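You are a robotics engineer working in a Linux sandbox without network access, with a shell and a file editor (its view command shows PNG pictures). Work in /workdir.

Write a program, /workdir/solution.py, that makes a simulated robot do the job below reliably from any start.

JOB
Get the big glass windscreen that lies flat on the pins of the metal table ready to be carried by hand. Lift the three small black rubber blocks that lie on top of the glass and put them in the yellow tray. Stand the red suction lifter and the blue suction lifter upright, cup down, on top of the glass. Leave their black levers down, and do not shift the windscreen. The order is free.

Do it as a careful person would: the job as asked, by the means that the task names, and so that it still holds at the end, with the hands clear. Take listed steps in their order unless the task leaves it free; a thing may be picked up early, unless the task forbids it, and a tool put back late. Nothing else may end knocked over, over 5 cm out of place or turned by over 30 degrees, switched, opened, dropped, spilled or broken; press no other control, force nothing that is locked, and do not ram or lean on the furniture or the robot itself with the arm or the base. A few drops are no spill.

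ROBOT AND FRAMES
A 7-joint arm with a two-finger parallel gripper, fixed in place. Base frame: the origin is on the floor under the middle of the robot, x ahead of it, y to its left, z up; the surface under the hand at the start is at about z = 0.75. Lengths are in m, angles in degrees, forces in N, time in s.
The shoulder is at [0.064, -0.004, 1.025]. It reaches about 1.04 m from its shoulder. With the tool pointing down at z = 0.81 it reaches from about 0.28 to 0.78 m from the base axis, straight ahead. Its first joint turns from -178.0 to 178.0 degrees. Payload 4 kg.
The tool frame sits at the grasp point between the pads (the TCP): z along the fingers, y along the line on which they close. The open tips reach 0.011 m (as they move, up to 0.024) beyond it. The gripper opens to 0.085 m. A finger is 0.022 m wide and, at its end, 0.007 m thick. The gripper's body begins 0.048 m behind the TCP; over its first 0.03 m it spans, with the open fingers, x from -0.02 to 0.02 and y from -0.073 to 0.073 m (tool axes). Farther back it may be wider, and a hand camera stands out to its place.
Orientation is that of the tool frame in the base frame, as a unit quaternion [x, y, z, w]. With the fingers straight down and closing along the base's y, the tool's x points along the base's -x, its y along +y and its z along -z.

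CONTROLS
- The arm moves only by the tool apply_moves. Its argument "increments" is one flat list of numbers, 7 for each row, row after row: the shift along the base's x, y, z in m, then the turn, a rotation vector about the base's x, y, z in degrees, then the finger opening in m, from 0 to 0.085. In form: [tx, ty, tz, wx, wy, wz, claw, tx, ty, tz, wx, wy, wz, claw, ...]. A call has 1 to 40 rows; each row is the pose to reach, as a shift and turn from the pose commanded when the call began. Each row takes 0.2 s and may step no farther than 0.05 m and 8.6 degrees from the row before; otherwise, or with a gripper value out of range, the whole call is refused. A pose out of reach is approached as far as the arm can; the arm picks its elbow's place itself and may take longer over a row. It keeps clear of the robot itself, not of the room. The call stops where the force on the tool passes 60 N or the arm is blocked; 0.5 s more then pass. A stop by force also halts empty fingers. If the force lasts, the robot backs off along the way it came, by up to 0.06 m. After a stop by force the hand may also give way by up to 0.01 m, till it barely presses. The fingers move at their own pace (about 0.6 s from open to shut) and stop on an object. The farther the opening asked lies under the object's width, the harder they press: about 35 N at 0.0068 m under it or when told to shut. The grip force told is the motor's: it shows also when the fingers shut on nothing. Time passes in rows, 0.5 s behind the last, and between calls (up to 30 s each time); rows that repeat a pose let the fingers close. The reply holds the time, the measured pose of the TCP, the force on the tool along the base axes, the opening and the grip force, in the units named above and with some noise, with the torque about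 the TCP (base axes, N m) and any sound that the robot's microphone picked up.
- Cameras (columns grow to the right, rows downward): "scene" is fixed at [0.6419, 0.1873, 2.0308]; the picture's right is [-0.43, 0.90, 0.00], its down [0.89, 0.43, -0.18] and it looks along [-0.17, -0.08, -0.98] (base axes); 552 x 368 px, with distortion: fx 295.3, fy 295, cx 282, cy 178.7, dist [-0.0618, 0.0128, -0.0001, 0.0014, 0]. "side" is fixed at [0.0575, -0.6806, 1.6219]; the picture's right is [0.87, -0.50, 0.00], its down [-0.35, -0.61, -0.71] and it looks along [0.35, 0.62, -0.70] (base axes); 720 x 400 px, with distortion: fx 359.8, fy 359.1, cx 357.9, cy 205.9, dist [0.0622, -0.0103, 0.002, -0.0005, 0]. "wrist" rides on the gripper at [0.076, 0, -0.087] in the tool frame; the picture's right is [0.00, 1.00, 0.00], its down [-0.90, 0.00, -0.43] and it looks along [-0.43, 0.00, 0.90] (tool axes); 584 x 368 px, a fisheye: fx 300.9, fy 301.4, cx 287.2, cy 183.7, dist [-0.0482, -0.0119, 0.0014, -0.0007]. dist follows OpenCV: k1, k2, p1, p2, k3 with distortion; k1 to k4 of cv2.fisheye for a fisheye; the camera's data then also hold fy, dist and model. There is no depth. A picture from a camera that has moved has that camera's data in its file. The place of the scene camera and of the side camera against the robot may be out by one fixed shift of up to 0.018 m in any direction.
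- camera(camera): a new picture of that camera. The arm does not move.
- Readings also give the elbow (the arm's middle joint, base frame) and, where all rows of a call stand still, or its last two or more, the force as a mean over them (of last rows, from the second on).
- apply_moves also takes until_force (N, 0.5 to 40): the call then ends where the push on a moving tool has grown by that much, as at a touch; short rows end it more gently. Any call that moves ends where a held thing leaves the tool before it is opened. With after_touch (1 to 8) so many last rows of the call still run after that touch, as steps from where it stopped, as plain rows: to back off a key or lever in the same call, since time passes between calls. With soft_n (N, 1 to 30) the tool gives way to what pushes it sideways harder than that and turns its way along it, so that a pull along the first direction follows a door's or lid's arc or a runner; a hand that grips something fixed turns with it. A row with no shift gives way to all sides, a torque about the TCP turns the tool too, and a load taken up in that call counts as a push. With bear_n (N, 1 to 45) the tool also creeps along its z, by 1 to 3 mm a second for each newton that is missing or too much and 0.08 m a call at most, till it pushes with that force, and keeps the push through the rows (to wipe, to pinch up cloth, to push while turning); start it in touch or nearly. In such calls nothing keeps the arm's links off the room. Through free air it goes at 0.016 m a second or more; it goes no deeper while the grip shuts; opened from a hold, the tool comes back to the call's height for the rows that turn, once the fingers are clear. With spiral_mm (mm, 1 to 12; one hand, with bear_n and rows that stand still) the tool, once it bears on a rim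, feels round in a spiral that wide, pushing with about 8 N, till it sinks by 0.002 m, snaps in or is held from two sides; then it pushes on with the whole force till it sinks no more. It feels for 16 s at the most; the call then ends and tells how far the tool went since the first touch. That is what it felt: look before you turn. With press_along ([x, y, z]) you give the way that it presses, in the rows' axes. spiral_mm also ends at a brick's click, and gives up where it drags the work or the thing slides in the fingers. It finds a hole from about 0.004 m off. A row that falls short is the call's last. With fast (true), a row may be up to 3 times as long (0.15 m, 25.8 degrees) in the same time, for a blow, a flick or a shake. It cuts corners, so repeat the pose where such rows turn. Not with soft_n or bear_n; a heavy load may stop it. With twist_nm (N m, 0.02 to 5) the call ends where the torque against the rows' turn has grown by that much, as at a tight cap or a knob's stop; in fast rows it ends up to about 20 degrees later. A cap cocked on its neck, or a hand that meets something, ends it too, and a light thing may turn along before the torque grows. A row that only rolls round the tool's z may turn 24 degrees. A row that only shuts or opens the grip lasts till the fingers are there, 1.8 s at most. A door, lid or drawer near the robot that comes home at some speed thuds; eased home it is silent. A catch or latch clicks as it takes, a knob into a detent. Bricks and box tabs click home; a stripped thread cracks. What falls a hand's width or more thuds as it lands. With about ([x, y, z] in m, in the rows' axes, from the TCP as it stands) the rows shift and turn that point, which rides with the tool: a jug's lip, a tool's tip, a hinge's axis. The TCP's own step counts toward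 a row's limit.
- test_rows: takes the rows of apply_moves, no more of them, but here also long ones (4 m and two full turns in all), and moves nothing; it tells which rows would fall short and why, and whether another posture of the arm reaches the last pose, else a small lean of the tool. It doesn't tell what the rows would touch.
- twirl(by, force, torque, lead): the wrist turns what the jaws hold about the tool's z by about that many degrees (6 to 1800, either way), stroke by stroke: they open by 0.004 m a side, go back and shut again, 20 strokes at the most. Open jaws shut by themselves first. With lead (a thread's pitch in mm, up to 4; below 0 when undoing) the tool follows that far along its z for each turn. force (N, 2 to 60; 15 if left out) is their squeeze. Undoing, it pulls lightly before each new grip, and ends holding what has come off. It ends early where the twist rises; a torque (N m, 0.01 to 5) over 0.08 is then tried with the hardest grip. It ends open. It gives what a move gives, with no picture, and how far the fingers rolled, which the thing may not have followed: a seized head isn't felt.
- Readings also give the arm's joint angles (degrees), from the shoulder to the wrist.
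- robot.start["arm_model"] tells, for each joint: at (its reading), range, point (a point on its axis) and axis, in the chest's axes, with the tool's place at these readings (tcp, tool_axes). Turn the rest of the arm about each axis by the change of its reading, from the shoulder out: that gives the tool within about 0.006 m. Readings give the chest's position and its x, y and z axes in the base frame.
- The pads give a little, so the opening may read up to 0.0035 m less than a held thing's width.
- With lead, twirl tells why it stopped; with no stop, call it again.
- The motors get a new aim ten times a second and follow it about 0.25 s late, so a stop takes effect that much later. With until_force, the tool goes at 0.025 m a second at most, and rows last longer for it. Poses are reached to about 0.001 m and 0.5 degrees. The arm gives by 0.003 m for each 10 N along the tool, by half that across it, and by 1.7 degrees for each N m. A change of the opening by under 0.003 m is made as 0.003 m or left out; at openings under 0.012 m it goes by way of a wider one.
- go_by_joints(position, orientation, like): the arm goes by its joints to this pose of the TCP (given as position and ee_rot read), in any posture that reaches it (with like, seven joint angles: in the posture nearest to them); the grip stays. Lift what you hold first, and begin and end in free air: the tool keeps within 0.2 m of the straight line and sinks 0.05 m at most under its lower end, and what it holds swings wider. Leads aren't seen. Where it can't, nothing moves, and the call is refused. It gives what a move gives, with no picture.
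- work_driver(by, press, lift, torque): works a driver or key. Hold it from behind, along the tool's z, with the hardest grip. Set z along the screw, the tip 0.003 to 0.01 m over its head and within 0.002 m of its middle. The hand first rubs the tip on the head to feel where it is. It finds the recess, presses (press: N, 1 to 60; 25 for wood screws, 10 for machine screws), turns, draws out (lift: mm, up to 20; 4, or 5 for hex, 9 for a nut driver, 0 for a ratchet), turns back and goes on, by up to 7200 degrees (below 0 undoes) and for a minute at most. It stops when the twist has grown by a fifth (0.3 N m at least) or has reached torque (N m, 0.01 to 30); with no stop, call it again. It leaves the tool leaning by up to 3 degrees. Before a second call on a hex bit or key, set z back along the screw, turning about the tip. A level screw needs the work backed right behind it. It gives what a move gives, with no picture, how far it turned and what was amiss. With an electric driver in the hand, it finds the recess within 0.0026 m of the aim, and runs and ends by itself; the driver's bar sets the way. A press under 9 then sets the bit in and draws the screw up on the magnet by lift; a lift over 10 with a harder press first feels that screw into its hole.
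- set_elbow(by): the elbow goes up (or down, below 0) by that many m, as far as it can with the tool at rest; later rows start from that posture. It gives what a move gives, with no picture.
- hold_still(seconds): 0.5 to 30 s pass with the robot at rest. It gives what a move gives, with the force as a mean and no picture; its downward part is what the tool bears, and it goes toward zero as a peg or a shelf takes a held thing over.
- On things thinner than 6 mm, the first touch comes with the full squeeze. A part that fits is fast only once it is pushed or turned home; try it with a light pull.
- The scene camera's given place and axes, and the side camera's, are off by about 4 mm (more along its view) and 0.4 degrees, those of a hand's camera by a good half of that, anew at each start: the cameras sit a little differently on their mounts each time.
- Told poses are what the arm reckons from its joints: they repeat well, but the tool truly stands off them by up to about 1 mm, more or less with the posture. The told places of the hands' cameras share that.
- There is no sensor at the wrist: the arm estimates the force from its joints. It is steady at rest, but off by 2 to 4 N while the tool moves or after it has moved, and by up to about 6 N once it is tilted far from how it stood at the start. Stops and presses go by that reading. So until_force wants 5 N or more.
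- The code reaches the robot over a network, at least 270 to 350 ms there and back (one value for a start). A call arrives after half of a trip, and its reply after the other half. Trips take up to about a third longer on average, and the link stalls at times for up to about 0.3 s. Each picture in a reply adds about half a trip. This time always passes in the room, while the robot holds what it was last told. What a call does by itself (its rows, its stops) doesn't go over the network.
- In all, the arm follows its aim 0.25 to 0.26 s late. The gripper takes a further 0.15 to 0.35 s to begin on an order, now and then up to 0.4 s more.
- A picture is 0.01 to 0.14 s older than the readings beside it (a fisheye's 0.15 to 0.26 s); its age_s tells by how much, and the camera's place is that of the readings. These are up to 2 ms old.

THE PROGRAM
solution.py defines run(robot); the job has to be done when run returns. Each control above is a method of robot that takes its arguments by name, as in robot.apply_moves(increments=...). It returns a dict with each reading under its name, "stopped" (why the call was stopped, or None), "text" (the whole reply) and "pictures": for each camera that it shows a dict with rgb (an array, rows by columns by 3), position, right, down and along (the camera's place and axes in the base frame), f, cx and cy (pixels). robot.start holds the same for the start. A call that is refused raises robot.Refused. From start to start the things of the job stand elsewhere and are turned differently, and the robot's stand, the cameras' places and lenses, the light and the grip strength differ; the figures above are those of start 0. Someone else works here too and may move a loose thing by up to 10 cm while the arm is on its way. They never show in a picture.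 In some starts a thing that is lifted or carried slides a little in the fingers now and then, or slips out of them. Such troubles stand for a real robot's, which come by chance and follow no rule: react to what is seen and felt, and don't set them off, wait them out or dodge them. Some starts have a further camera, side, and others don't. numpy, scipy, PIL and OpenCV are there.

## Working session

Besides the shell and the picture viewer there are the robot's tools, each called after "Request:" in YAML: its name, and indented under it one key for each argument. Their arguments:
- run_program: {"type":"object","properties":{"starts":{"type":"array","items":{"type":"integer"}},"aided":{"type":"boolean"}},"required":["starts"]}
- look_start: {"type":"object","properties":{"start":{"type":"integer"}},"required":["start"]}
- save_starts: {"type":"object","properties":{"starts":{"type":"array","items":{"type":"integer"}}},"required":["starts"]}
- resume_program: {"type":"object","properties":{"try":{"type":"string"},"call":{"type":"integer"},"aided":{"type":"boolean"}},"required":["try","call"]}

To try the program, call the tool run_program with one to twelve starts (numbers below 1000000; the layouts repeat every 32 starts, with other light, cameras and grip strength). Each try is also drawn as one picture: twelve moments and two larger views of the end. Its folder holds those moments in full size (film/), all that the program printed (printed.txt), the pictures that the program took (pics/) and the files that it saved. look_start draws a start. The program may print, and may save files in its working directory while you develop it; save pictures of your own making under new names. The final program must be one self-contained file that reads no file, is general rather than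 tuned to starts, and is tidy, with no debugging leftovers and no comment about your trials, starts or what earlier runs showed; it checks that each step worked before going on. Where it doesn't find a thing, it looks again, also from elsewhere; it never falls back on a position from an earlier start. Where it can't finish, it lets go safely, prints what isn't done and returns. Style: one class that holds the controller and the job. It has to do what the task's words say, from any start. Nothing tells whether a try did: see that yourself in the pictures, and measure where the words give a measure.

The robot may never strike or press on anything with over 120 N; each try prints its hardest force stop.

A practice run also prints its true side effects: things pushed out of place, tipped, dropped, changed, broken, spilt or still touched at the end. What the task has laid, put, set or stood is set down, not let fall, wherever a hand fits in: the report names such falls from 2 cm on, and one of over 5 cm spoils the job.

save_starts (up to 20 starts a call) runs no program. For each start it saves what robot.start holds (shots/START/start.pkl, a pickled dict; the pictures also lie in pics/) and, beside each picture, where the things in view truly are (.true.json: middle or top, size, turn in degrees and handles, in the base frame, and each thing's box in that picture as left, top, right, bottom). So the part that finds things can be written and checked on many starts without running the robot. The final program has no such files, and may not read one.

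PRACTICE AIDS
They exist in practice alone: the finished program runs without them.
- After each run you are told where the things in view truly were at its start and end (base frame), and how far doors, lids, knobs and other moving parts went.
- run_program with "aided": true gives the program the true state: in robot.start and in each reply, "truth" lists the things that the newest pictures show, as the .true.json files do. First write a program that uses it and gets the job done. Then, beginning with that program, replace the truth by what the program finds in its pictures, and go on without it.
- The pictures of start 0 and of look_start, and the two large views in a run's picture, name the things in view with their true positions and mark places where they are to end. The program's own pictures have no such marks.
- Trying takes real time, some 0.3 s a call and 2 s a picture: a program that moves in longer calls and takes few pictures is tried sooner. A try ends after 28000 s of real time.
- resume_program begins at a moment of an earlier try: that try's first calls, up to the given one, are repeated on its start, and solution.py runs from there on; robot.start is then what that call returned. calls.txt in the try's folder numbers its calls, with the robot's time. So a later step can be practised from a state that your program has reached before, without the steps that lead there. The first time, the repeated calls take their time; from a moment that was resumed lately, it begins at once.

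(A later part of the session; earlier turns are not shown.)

View /workdir/runs/014_start69/film.png

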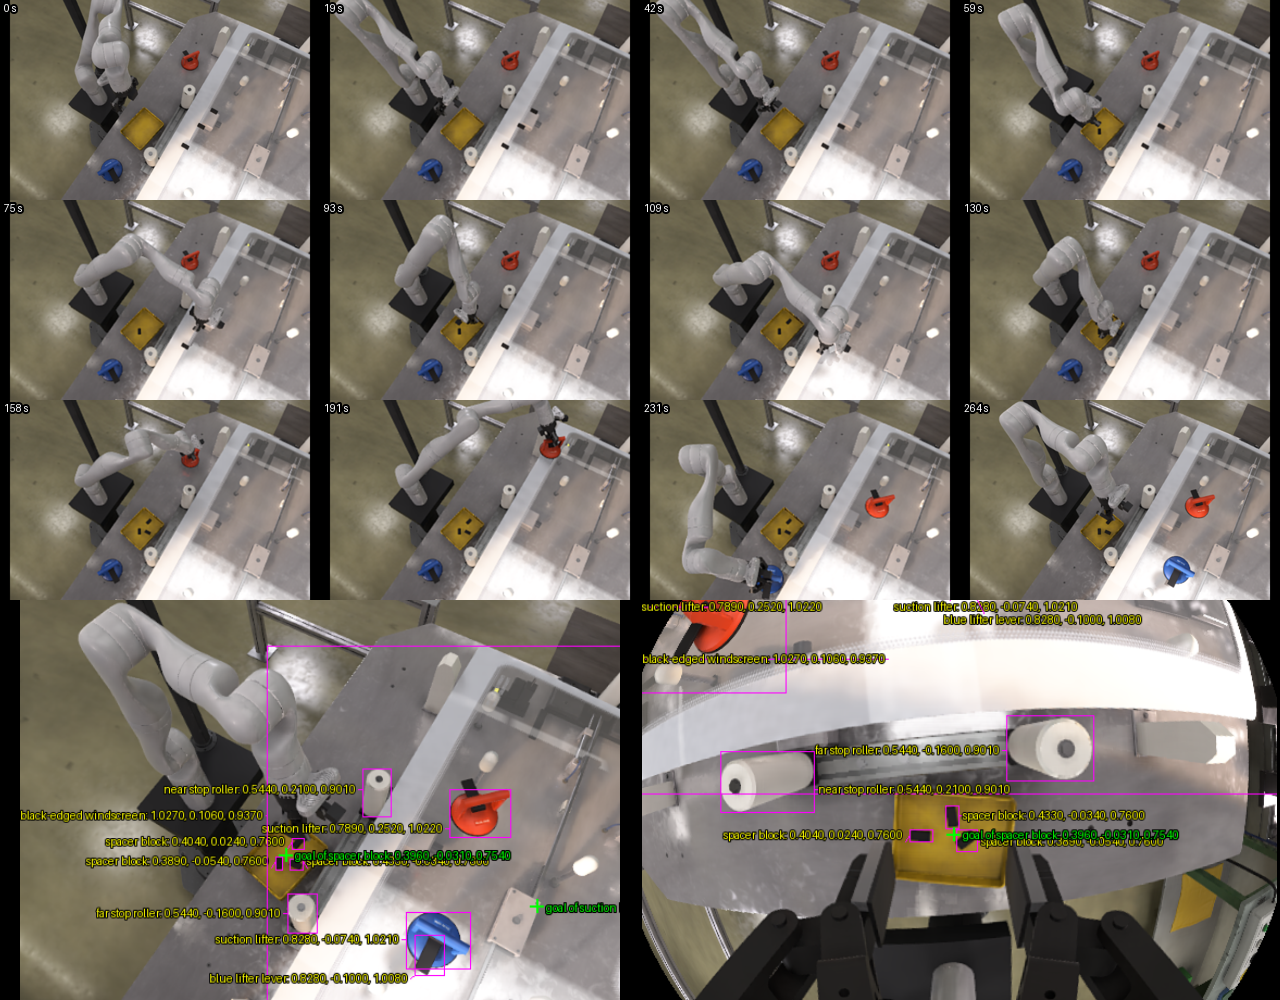

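Request:
run_program:
  starts: [73,74,75,76,77,78,79,80,81,82,83,91]

```text
start 73: the program ran to its end; ended at 249 s after 105 calls; force stops 0; side effects: none; picture: runs/015_start73/film.png
truly, at the start (base frame, m): spacer block middle [0.63, 0.07, 0.982], turned 180.0 degrees; kit tray top [0.302, -0.019, 0.754], turned -134.0 degrees; spacer block middle [0.65, 0.17, 0.982], turned 180.0 degrees; spacer block middle [0.61, -0.05, 0.979], turned 180.0 degrees; suction lifter middle [0.345, 0.366, 0.798], turned -115.0 degrees; black-edged windscreen middle [0.977, 0.106, 0.937], turned 180.0 degrees; suction lifter middle [0.404, -0.291, 0.798], turned -9.0 degrees; near stop roller middle [0.494, 0.21, 0.901], turned to 0.0 degrees (shut 0.0, open 360.0); red lifter lever middle [0.321, 0.377, 0.787], turned to -0.0 degrees (shut 0.0, open 52.0)
truly, at the end (base frame, m): spacer block middle [0.319, 0.006, 0.76], turned -44.0 degrees; kit tray top [0.302, -0.019, 0.754], turned -134.0 degrees; spacer block middle [0.281, -0.038, 0.76], turned 31.0 degrees; spacer block middle [0.326, -0.039, 0.76], turned -59.0 degrees; suction lifter middle [0.758, 0.292, 1.021], turned -180.0 degrees; black-edged windscreen middle [0.977, 0.106, 0.937], turned 180.0 degrees; suction lifter middle [0.777, -0.075, 1.021], turned -15.0 degrees; far stop roller middle [0.494, -0.16, 0.901], turned to 0.0 degrees (shut 0.0, open 360.0); blue lifter lever middle [0.77, -0.1, 1.008], turned to -0.0 degrees (shut 0.0, open 52.0); near stop roller middle [0.494, 0.21, 0.901], turned to 0.0 degrees (shut 0.0, open 360.0)
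truly, parts that move: near stop roller turns from 0 (shut) to 360 (open) degrees: 0 at the start, 0 to 0 on the way, 0 at the end; red lifter lever turns from 0 (shut) to 52 (open) degrees: -0 at the start, -0 to -0 on the way, -0 at the end; far stop roller turns from 0 (shut) to 360 (open) degrees: 0 at the start, 0 to 0 on the way, 0 at the end; blue lifter lever turns from 0 (shut) to 52 (open) degrees: -0 at the start, -0 to -0 on the way, -0 at the end; glass feeler slides from 0 (shut) to 25 (open) mm: 10.8 at the start, 10.8 to 10.8 on the way, 10.8 at the end
Done: the blocks lie in the tray and both lifters stand on the glass.

start 74: the program ran to its end; ended at 272 s after 108 calls; force stops 0; side effects: none; picture: runs/015_start74/film.png
truly, at the start (base frame, m): spacer block middle [0.68, 0.12, 0.982], turned 180.0 degrees; kit tray top [0.338, 0.126, 0.754], turned -80.0 degrees; spacer block middle [0.7, 0.22, 0.982], turned 180.0 degrees; spacer block middle [0.66, -0.001, 0.979], turned 180.0 degrees; suction lifter middle [0.495, 0.526, 0.798], turned 179.0 degrees; black-edged windscreen middle [1.028, 0.156, 0.937], turned 180.0 degrees; suction lifter middle [0.383, -0.342, 0.798], turned 138.0 degrees; far stop roller middle [0.544, -0.11, 0.901], turned to 0.0 degrees (shut 0.0, open 360.0)
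truly, at the end (base frame, m): spacer block middle [0.333, 0.152, 0.76], turned 85.0 degrees; kit tray top [0.338, 0.126, 0.754], turned -80.0 degrees; spacer block middle [0.342, 0.097, 0.76], turned -36.0 degrees; spacer block middle [0.294, 0.176, 0.76], turned -36.0 degrees; suction lifter middle [0.764, 0.296, 1.023], turned 120.0 degrees; black-edged windscreen middle [1.028, 0.156, 0.937], turned 180.0 degrees; suction lifter middle [0.826, -0.027, 1.021], turned 135.0 degrees; far stop roller middle [0.544, -0.11, 0.901], turned to 0.0 degrees (shut 0.0, open 360.0); blue lifter lever middle [0.845, -0.007, 1.01], turned to -0.0 degrees (shut 0.0, open 52.0); near stop roller middle [0.544, 0.26, 0.901], turned to 0.0 degrees (shut 0.0, open 360.0)
truly, parts that move: far stop roller turns from 0 (shut) to 360 (open) degrees: 0 at the start, 0 to 0 on the way, 0 at the end; blue lifter lever turns from 0 (shut) to 52 (open) degrees: -0 at the start, -0 to -0 on the way, -0 at the end; near stop roller turns from 0 (shut) to 360 (open) degrees: 0 at the start, 0 to 0 on the way, 0 at the end; red lifter lever turns from 0 (shut) to 52 (open) degrees: -0 at the start, -0 to -0 on the way, -0 at the end; glass feeler slides from 0 (shut) to 25 (open) mm: 10.8 at the start, 10.8 to 10.8 on the way, 10.8 at the end
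Done: the blocks lie in the tray and both lifters stand on the glass.

start 75: the program ran to its end; ended at 254 s after 106 calls; force stops 0; side effects: none; picture: runs/015_start75/film.png
truly, at the start (base frame, m): spacer block middle [0.63, 0.07, 0.982], turned 180.0 degrees; kit tray top [0.273, 0.227, 0.754], turned -59.0 degrees; spacer block middle [0.65, 0.17, 0.982], turned 180.0 degrees; spacer block middle [0.61, -0.05, 0.979], turned 180.0 degrees; suction lifter middle [0.316, 0.456, 0.798], turned -176.0 degrees; black-edged windscreen middle [0.977, 0.106, 0.937], turned 180.0 degrees; suction lifter middle [0.309, -0.19, 0.798], turned -179.0 degrees; near stop roller middle [0.494, 0.21, 0.901], turned to 0.0 degrees (shut 0.0, open 360.0); kit tray middle [0.273, 0.227, 0.767], turned -59.0 degrees; red lifter lever middle [0.314, 0.483, 0.787], turned to -0.0 degrees (shut 0.0, open 52.0)
truly, at the end (base frame, m): spacer block middle [0.259, 0.254, 0.76], turned 15.0 degrees; kit tray top [0.273, 0.227, 0.754], turned -59.0 degrees; spacer block middle [0.287, 0.206, 0.76], turned 91.0 degrees; spacer block middle [0.27, 0.162, 0.76], turned 76.0 degrees; suction lifter middle [0.759, 0.292, 1.021], turned -150.0 degrees; black-edged windscreen middle [0.977, 0.106, 0.937], turned 180.0 degrees; suction lifter middle [0.778, -0.073, 1.021], turned 150.0 degrees; far stop roller middle [0.494, -0.16, 0.901], turned to 0.0 degrees (shut 0.0, open 360.0); blue lifter lever middle [0.791, -0.049, 1.01], turned to -0.0 degrees (shut 0.0, open 52.0); near stop roller middle [0.494, 0.21, 0.901], turned to 0.0 degrees (shut 0.0, open 360.0)
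truly, parts that move: near stop roller turns from 0 (shut) to 360 (open) degrees: 0 at the start, 0 to 0 on the way, 0 at the end; red lifter lever turns from 0 (shut) to 52 (open) degrees: -0 at the start, -0 to -0 on the way, -0 at the end; far stop roller turns from 0 (shut) to 360 (open) degrees: 0 at the start, 0 to 0 on the way, 0 at the end; blue lifter lever turns from 0 (shut) to 52 (open) degrees: -0 at the start, -0 to -0 on the way, -0 at the end
Done: the blocks lie in the tray and both lifters stand on the glass.

start 76: the program ran to its end; ended at 259 s after 105 calls; force stops 0; side effects: none; picture: runs/015_start76/film.png
truly, at the start (base frame, m): spacer block middle [0.63, 0.02, 0.982], turned 180.0 degrees; kit tray top [0.302, 0.125, 0.754], turned -2.0 degrees; spacer block middle [0.65, 0.12, 0.982], turned 180.0 degrees; spacer block middle [0.61, -0.1, 0.979], turned 180.0 degrees; suction lifter middle [0.358, 0.439, 0.798], turned -54.0 degrees; black-edged windscreen middle [0.977, 0.056, 0.937], turned 180.0 degrees; suction lifter middle [0.247, -0.331, 0.798], turned -61.0 degrees; near stop roller middle [0.494, 0.16, 0.901], turned to 0.0 degrees (shut 0.0, open 360.0); red lifter lever middle [0.336, 0.423, 0.787], turned to -0.0 degrees (shut 0.0, open 52.0); kit tray middle [0.302, 0.125, 0.767], turned -2.0 degrees
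truly, at the end (base frame, m): spacer block middle [0.328, 0.124, 0.76], turned -32.0 degrees; kit tray top [0.302, 0.125, 0.754], turned -2.0 degrees; spacer block middle [0.274, 0.161, 0.76], turned 88.0 degrees; spacer block middle [0.272, 0.09, 0.76], turned 73.0 degrees; suction lifter middle [0.779, 0.236, 1.021], turned 30.0 degrees; black-edged windscreen middle [0.977, 0.056, 0.937], turned 180.0 degrees; suction lifter middle [0.778, -0.127, 1.021], turned -166.0 degrees; far stop roller middle [0.494, -0.21, 0.901], turned to 0.0 degrees (shut 0.0, open 360.0); blue lifter lever middle [0.771, -0.1, 1.01], turned to -0.0 degrees (shut 0.0, open 52.0); near stop roller middle [0.494, 0.16, 0.901], turned to 0.0 degrees (shut 0.0, open 360.0)
truly, parts that move: near stop roller turns from 0 (shut) to 360 (open) degrees: 0 at the start, 0 to 0 on the way, 0 at the end; red lifter lever turns from 0 (shut) to 52 (open) degrees: -0 at the start, -0 to -0 on the way, -0 at the end; far stop roller turns from 0 (shut) to 360 (open) degrees: 0 at the start, 0 to 0 on the way, 0 at the end; blue lifter lever turns from 0 (shut) to 52 (open) degrees: -0 at the start, -0 to -0 on the way, -0 at the end
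Done: the blocks lie in the tray and both lifters stand on the glass.

start 77: the program ran to its end; ended at 278 s after 113 calls; force stops 0; side effects: none; picture: runs/015_start77/film.png
truly, at the start (base frame, m): spacer block middle [0.68, 0.02, 0.982], turned -180.0 degrees; kit tray top [0.376, -0.16, 0.754], turned 92.0 degrees; spacer block middle [0.7, 0.12, 0.982], turned 180.0 degrees; spacer block middle [0.66, -0.1, 0.979], turned -180.0 degrees; suction lifter middle [0.313, 0.253, 0.798], turned 79.0 degrees; black-edged windscreen middle [1.027, 0.056, 0.937], turned -180.0 degrees; suction lifter middle [0.395, -0.576, 0.798], turned 93.0 degrees; far stop roller middle [0.544, -0.21, 0.901], turned to 0.0 degrees (shut 0.0, open 360.0); kit tray middle [0.376, -0.16, 0.767], turned 92.0 degrees
truly, at the end (base frame, m): spacer block middle [0.373, -0.104, 0.76], turned -72.0 degrees; kit tray top [0.376, -0.16, 0.754], turned 92.0 degrees; spacer block middle [0.377, -0.186, 0.76], turned -73.0 degrees; spacer block middle [0.414, -0.156, 0.76], turned 17.0 degrees; suction lifter middle [0.789, 0.201, 1.022], turned 165.0 degrees; black-edged windscreen middle [1.027, 0.056, 0.937], turned -180.0 degrees; suction lifter middle [0.809, -0.124, 1.021], turned -179.0 degrees; far stop roller middle [0.544, -0.21, 0.901], turned to 0.0 degrees (shut 0.0, open 360.0); blue lifter lever middle [0.809, -0.096, 1.01], turned to -0.0 degrees (shut 0.0, open 52.0); near stop roller middle [0.544, 0.16, 0.901], turned to 0.0 degrees (shut 0.0, open 360.0)
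truly, parts that move: far stop roller turns from 0 (shut) to 360 (open) degrees: 0 at the start, 0 to 0 on the way, 0 at the end; near stop roller turns from 0 (shut) to 360 (open) degrees: 0 at the start, 0 to 0 on the way, 0 at the end; red lifter lever turns from 0 (shut) to 52 (open) degrees: -0 at the start, -0 to -0 on the way, -0 at the end; blue lifter lever turns from 0 (shut) to 52 (open) degrees: -0 at the start, -0 to -0 on the way, -0 at the end
Done: the blocks lie in the tray and both lifters stand on the glass.

start 78: the program ran to its end; ended at 241 s after 104 calls; force stops 0; side effects: none; picture: runs/015_start78/film.png
truly, at the start (base frame, m): spacer block middle [0.63, 0.07, 0.982], turned 180.0 degrees; kit tray top [0.349, 0.186, 0.754], turned -74.0 degrees; spacer block middle [0.65, 0.17, 0.982], turned 180.0 degrees; spacer block middle [0.61, -0.05, 0.979], turned 180.0 degrees; suction lifter middle [0.341, 0.534, 0.798], turned 67.0 degrees; black-edged windscreen middle [0.977, 0.106, 0.937], turned 180.0 degrees; suction lifter middle [0.409, -0.285, 0.798], turned 0.0 degrees; near stop roller middle [0.494, 0.21, 0.901], turned to 0.0 degrees (shut 0.0, open 360.0); kit tray middle [0.349, 0.186, 0.767], turned -74.0 degrees
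truly, at the end (base frame, m): spacer block middle [0.354, 0.159, 0.76], turned -14.0 degrees; kit tray top [0.349, 0.186, 0.754], turned -74.0 degrees; spacer block middle [0.339, 0.209, 0.76], turned 77.0 degrees; spacer block middle [0.367, 0.253, 0.76], turned -118.0 degrees; suction lifter middle [0.759, 0.286, 1.021], turned -1.0 degrees; black-edged windscreen middle [0.977, 0.106, 0.937], turned 180.0 degrees; suction lifter middle [0.777, -0.08, 1.021], turned -46.0 degrees; blue lifter lever middle [0.757, -0.099, 1.008], turned to -0.0 degrees (shut 0.0, open 52.0); far stop roller middle [0.494, -0.16, 0.901], turned to 0.0 degrees (shut 0.0, open 360.0); near stop roller middle [0.494, 0.21, 0.901], turned to 0.0 degrees (shut 0.0, open 360.0); red lifter lever middle [0.758, 0.259, 1.01], turned to -0.0 degrees (shut 0.0, open 52.0)
truly, parts that move: near stop roller turns from 0 (shut) to 360 (open) degrees: 0 at the start, 0 to 0 on the way, 0 at the end; far stop roller turns from 0 (shut) to 360 (open) degrees: 0 at the start, 0 to 0 on the way, 0 at the end; blue lifter lever turns from 0 (shut) to 52 (open) degrees: -0 at the start, -0 to -0 on the way, -0 at the end; red lifter lever turns from 0 (shut) to 52 (open) degrees: -0 at the start, -0 to -0 on the way, -0 at the end; glass feeler slides from 0 (shut) to 25 (open) mm: 10.8 at the start, 10.8 to 10.8 on the way, 10.8 at the end
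Done: the blocks lie in the tray and both lifters stand on the glass.

start 79: the program ran to its end; ended at 277 s after 112 calls; force stops 0; side effects: none; picture: runs/015_start79/film.png
truly, at the start (base frame, m): spacer block middle [0.68, 0.07, 0.982], turned 180.0 degrees; kit tray top [0.328, -0.124, 0.754], turned -14.0 degrees; spacer block middle [0.7, 0.17, 0.982], turned 180.0 degrees; spacer block middle [0.66, -0.051, 0.979], turned 180.0 degrees; suction lifter middle [0.408, 0.082, 0.798], turned -24.0 degrees; black-edged windscreen middle [1.027, 0.106, 0.937], turned 180.0 degrees; suction lifter middle [0.435, -0.422, 0.798], turned -5.0 degrees; far stop roller middle [0.544, -0.16, 0.901], turned to 0.0 degrees (shut 0.0, open 360.0); blue lifter lever middle [0.432, -0.449, 0.787], turned to -0.0 degrees (shut 0.0, open 52.0); kit tray middle [0.328, -0.124, 0.767], turned -14.0 degrees
truly, at the end (base frame, m): spacer block middle [0.271, -0.106, 0.76], turned 15.0 degrees; kit tray top [0.328, -0.124, 0.754], turned -14.0 degrees; spacer block middle [0.326, -0.121, 0.76], turned -74.0 degrees; spacer block middle [0.381, -0.133, 0.76], turned 166.0 degrees; suction lifter middle [0.789, 0.252, 1.022], turned 45.0 degrees; black-edged windscreen middle [1.027, 0.106, 0.937], turned 180.0 degrees; suction lifter middle [0.806, -0.071, 1.021], turned 15.0 degrees; far stop roller middle [0.544, -0.16, 0.901], turned to 0.0 degrees (shut 0.0, open 360.0); blue lifter lever middle [0.813, -0.097, 1.008], turned to -0.0 degrees (shut 0.0, open 52.0); near stop roller middle [0.544, 0.21, 0.901], turned to 0.0 degrees (shut 0.0, open 360.0)
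truly, parts that move: far stop roller turns from 0 (shut) to 360 (open) degrees: 0 at the start, 0 to 0 on the way, 0 at the end; blue lifter lever turns from 0 (shut) to 52 (open) degrees: -0 at the start, -0 to -0 on the way, -0 at the end; near stop roller turns from 0 (shut) to 360 (open) degrees: 0 at the start, 0 to 0 on the way, 0 at the end; red lifter lever turns from 0 (shut) to 52 (open) degrees: -0 at the start, -0 to -0 on the way, -0 at the end
Done: the blocks lie in the tray and both lifters stand on the glass.

start 80: the program ran to its end; ended at 248 s after 105 calls; force stops 0; side effects: none; picture: runs/015_start80/film.png
truly, at the start (base frame, m): spacer block middle [0.68, 0.07, 0.982], turned 180.0 degrees; kit tray top [0.329, -0.042, 0.754], turned -154.0 degrees; spacer block middle [0.7, 0.17, 0.982], turned 180.0 degrees; spacer block middle [0.66, -0.051, 0.979], turned 180.0 degrees; suction lifter middle [0.332, 0.464, 0.798], turned -72.0 degrees; black-edged windscreen middle [1.027, 0.106, 0.937], turned 180.0 degrees; suction lifter middle [0.393, -0.384, 0.798], turned -150.0 degrees; far stop roller middle [0.544, -0.16, 0.901], turned to 0.0 degrees (shut 0.0, open 360.0)
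truly, at the end (base frame, m): spacer block middle [0.315, -0.084, 0.76], turned -65.0 degrees; kit tray top [0.329, -0.042, 0.754], turned -154.0 degrees; spacer block middle [0.35, -0.032, 0.76], turned 40.0 degrees; spacer block middle [0.283, -0.018, 0.76], turned -49.0 degrees; suction lifter middle [0.786, 0.249, 1.023], turned -165.0 degrees; black-edged windscreen middle [1.027, 0.106, 0.937], turned 180.0 degrees; suction lifter middle [0.826, -0.077, 1.021], turned -180.0 degrees; far stop roller middle [0.544, -0.16, 0.901], turned to 0.0 degrees (shut 0.0, open 360.0); blue lifter lever middle [0.825, -0.049, 1.01], turned to -0.0 degrees (shut 0.0, open 52.0); near stop roller middle [0.544, 0.21, 0.901], turned to 0.0 degrees (shut 0.0, open 360.0)
truly, parts that move: far stop roller turns from 0 (shut) to 360 (open) degrees: 0 at the start, 0 to 0 on the way, 0 at the end; blue lifter lever turns from 0 (shut) to 52 (open) degrees: -0 at the start, -0 to -0 on the way, -0 at the end; near stop roller turns from 0 (shut) to 360 (open) degrees: 0 at the start, 0 to 0 on the way, 0 at the end; red lifter lever turns from 0 (shut) to 52 (open) degrees: -0 at the start, -0 to -0 on the way, -0 at the end
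Done: the blocks lie in the tray and both lifters stand on the glass.

start 81: the program ran to its end; ended at 244 s after 106 calls; force stops 0; side effects: none; picture: runs/015_start81/film.png
truly, at the start (base frame, m): spacer block middle [0.63, 0.07, 0.982], turned 180.0 degrees; kit tray top [0.298, 0.159, 0.754], turned -131.0 degrees; spacer block middle [0.65, 0.17, 0.982], turned 180.0 degrees; spacer block middle [0.61, -0.05, 0.979], turned 180.0 degrees; suction lifter middle [0.315, 0.394, 0.798], turned 144.0 degrees; black-edged windscreen middle [0.977, 0.106, 0.937], turned 180.0 degrees; suction lifter middle [0.328, -0.2, 0.798], turned 45.0 degrees; near stop roller middle [0.494, 0.21, 0.901], turned to 0.0 degrees (shut 0.0, open 360.0); red lifter lever middle [0.331, 0.416, 0.787], turned to -0.0 degrees (shut 0.0, open 52.0); kit tray middle [0.298, 0.159, 0.767], turned -131.0 degrees
truly, at the end (base frame, m): spacer block middle [0.316, 0.182, 0.76], turned -10.0 degrees; kit tray top [0.298, 0.159, 0.754], turned -131.0 degrees; spacer block middle [0.278, 0.14, 0.76], turned 79.0 degrees; spacer block middle [0.325, 0.137, 0.76], turned -40.0 degrees; suction lifter middle [0.759, 0.289, 1.021], turned 30.0 degrees; black-edged windscreen middle [0.977, 0.106, 0.937], turned 180.0 degrees; suction lifter middle [0.779, -0.074, 1.021], turned -15.0 degrees; far stop roller middle [0.494, -0.16, 0.901], turned to 0.0 degrees (shut 0.0, open 360.0); blue lifter lever middle [0.772, -0.099, 1.008], turned to -0.0 degrees (shut 0.0, open 52.0); near stop roller middle [0.494, 0.21, 0.901], turned to 0.0 degrees (shut 0.0, open 360.0); red lifter lever middle [0.772, 0.266, 1.01], turned to -0.0 degrees (shut 0.0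, open 52.0)
truly, parts that move: near stop roller turns from 0 (shut) to 360 (open) degrees: 0 at the start, 0 to 0 on the way, 0 at the end; red lifter lever turns from 0 (shut) to 52 (open) degrees: -0 at the start, -0 to -0 on the way, -0 at the end; far stop roller turns from 0 (shut) to 360 (open) degrees: 0 at the start, 0 to 0 on the way, 0 at the end; blue lifter lever turns from 0 (shut) to 52 (open) degrees: -0 at the start, -0 to -0 on the way, -0 at the end; glass feeler slides from 0 (shut) to 25 (open) mm: 10.8 at the start, 10.8 to 10.8 on the way, 10.8 at the end
Done: the blocks lie in the tray and both lifters stand on the glass.

start 82: the program ran to its end; ended at 244 s after 103 calls; force stops 0; side effects: none; picture: runs/015_start82/film.png
truly, at the start (base frame, m): spacer block middle [0.68, 0.12, 0.982], turned 180.0 degrees; kit tray top [0.397, -0.01, 0.754], turned 108.0 degrees; spacer block middle [0.7, 0.22, 0.982], turned 180.0 degrees; spacer block middle [0.66, -0.001, 0.979], turned 180.0 degrees; suction lifter middle [0.411, 0.224, 0.798], turned -35.0 degrees; black-edged windscreen middle [1.028, 0.156, 0.937], turned 180.0 degrees; suction lifter middle [0.491, -0.552, 0.798], turned -61.0 degrees; far stop roller middle [0.544, -0.11, 0.901], turned to 0.0 degrees (shut 0.0, open 360.0); kit tray middle [0.397, -0.01, 0.767], turned 108.0 degrees
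truly, at the end (base frame, m): spacer block middle [0.407, -0.037, 0.76], turned 33.0 degrees; kit tray top [0.397, -0.01, 0.754], turned 108.0 degrees; spacer block middle [0.39, 0.017, 0.76], turned 79.0 degrees; spacer block middle [0.382, -0.075, 0.76], turned 64.0 degrees; suction lifter middle [0.767, 0.299, 1.023], turned 15.0 degrees; black-edged windscreen middle [1.028, 0.156, 0.937], turned 180.0 degrees; suction lifter middle [0.826, -0.029, 1.021], turned -30.0 degrees; far stop roller middle [0.544, -0.11, 0.901], turned to 0.0 degrees (shut 0.0, open 360.0); blue lifter lever middle [0.812, -0.051, 1.008], turned to -0.0 degrees (shut 0.0, open 52.0); near stop roller middle [0.544, 0.26, 0.901], turned to 0.0 degrees (shut 0.0, open 360.0); red lifter lever middle [0.774, 0.273, 1.012], turned to -0.0 degrees (shut 0.0, open 52.0)
truly, parts that move: far stop roller turns from 0 (shut) to 360 (open) degrees: 0 at the start, 0 to 0 on the way, 0 at the end; near stop roller turns from 0 (shut) to 360 (open) degrees: 0 at the start, 0 to 0 on the way, 0 at the end; red lifter lever turns from 0 (shut) to 52 (open) degrees: -0 at the start, -0 to -0 on the way, -0 at the end; blue lifter lever turns from 0 (shut) to 52 (open) degrees: -0 at the start, -0 to -0 on the way, -0 at the end
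Done: the blocks lie in the tray and both lifters stand on the glass.

start 83: the program ran to its end; ended at 239 s after 104 calls; force stops 0; side effects: none; picture: runs/015_start83/film.png
truly, at the start (base frame, m): spacer block middle [0.63, 0.12, 0.982], turned -180.0 degrees; kit tray top [0.323, 0.049, 0.754], turned -3.0 degrees; spacer block middle [0.65, 0.22, 0.982], turned 180.0 degrees; spacer block middle [0.61, 0.0, 0.979], turned -180.0 degrees; suction lifter middle [0.27, 0.435, 0.798], turned -97.0 degrees; black-edged windscreen middle [0.977, 0.156, 0.937], turned -180.0 degrees; suction lifter middle [0.249, -0.364, 0.798], turned 32.0 degrees; far stop roller middle [0.494, -0.11, 0.901], turned to 0.0 degrees (shut 0.0, open 360.0)
truly, at the end (base frame, m): spacer block middle [0.348, 0.049, 0.76], turned 56.0 degrees; kit tray top [0.323, 0.049, 0.754], turned -3.0 degrees; spacer block middle [0.292, 0.053, 0.76], turned -18.0 degrees; spacer block middle [0.378, 0.011, 0.76], turned 132.0 degrees; suction lifter middle [0.76, 0.293, 1.023], turned -180.0 degrees; black-edged windscreen middle [0.977, 0.156, 0.937], turned -180.0 degrees; suction lifter middle [0.776, -0.023, 1.021], turned 15.0 degrees; far stop roller middle [0.494, -0.11, 0.901], turned to 0.0 degrees (shut 0.0, open 360.0); blue lifter lever middle [0.783, -0.048, 1.008], turned to -0.0 degrees (shut 0.0, open 52.0); near stop roller middle [0.494, 0.26, 0.901], turned to 0.0 degrees (shut 0.0, open 360.0)
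truly, parts that move: far stop roller turns from 0 (shut) to 360 (open) degrees: 0 at the start, 0 to 0 on the way, 0 at the end; near stop roller turns from 0 (shut) to 360 (open) degrees: 0 at the start, 0 to 0 on the way, 0 at the end; red lifter lever turns from 0 (shut) to 52 (open) degrees: -0 at the start, -0 to -0 on the way, -0 at the end; blue lifter lever turns from 0 (shut) to 52 (open) degrees: -0 at the start, -0 to -0 on the way, -0 at the end
Done: the blocks lie in the tray and both lifters stand on the glass.

start 91: the program ran to its end; ended at 250 s after 106 calls; force stops 0; side effects: none; picture: runs/015_start91/film.png
truly, at the start (base frame, m): spacer block middle [0.63, -0.13, 0.982], turned 180.0 degrees; kit tray top [0.282, -0.283, 0.754], turned 140.0 degrees; spacer block middle [0.65, -0.03, 0.982], turned 180.0 degrees; spacer block middle [0.61, -0.25, 0.979], turned 180.0 degrees; suction lifter middle [0.401, -0.061, 0.798], turned 23.0 degrees; black-edged windscreen middle [0.977, -0.094, 0.937], turned 180.0 degrees; suction lifter middle [0.334, -0.729, 0.798], turned -176.0 degrees; near stop roller middle [0.494, 0.01, 0.901], turned to 0.0 degrees (shut 0.0, open 360.0); red lifter lever middle [0.412, -0.086, 0.787], turned to -0.0 degrees (shut 0.0, open 52.0)
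truly, at the end (base frame, m): spacer block middle [0.261, -0.263, 0.76], turned -100.0 degrees; kit tray top [0.282, -0.283, 0.754], turned 140.0 degrees; spacer block middle [0.305, -0.298, 0.76], turned 5.0 degrees; spacer block middle [0.259, -0.31, 0.76], turned -130.0 degrees; suction lifter middle [0.777, 0.092, 1.021], turned -59.0 degrees; black-edged windscreen middle [0.977, -0.094, 0.937], turned 180.0 degrees; suction lifter middle [0.76, -0.274, 1.021], turned -164.0 degrees; blue lifter lever middle [0.752, -0.248, 1.01], turned to -0.0 degrees (shut 0.0, open 52.0); near stop roller middle [0.494, 0.01, 0.901], turned to 0.0 degrees (shut 0.0, open 360.0); far stop roller middle [0.494, -0.36, 0.901], turned to 0.0 degrees (shut 0.0, open 360.0); red lifter lever middle [0.754, 0.078, 1.01], turned to -0.0 degrees (shut 0.0, open 52.0)
truly, parts that move: near stop roller turns from 0 (shut) to 360 (open) degrees: 0 at the start, 0 to 0 on the way, 0 at the end; red lifter lever turns from 0 (shut) to 52 (open) degrees: -0 at the start, -0 to -0 on the way, -0 at the end; far stop roller turns from 0 (shut) to 360 (open) degrees: 0 at the start, 0 to 0 on the way, 0 at the end; blue lifter lever turns from 0 (shut) to 52 (open) degrees: -0 at the start, -0 to -0 on the way, -0 at the end
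Done: the blocks lie in the tray and both lifters stand on the glass.
```

```bash
cd /workdir; cmp src.py solution.py && echo "solution.py is the tidy build"; grep -nE "open\(|pickle|truth|debug|TODO|imwrite|Logged" solution.py | grep -v "lies_open"; grep -c "^class " solution.py; cat runs/01[45]_*/printed.txt | sort | uniq -c
```

```text
solution.py is the tidy build
1
     24 Done: the blocks lie in the tray and both lifters stand on the glass.
      1 Setback: the blue lifter isn't where it was.
      1 Setback: the blue lifter slipped out of the fingers.
      2 Setback: the red lifter isn't where it was.
      1 Setback: the red lifter slipped out of the fingers.
```

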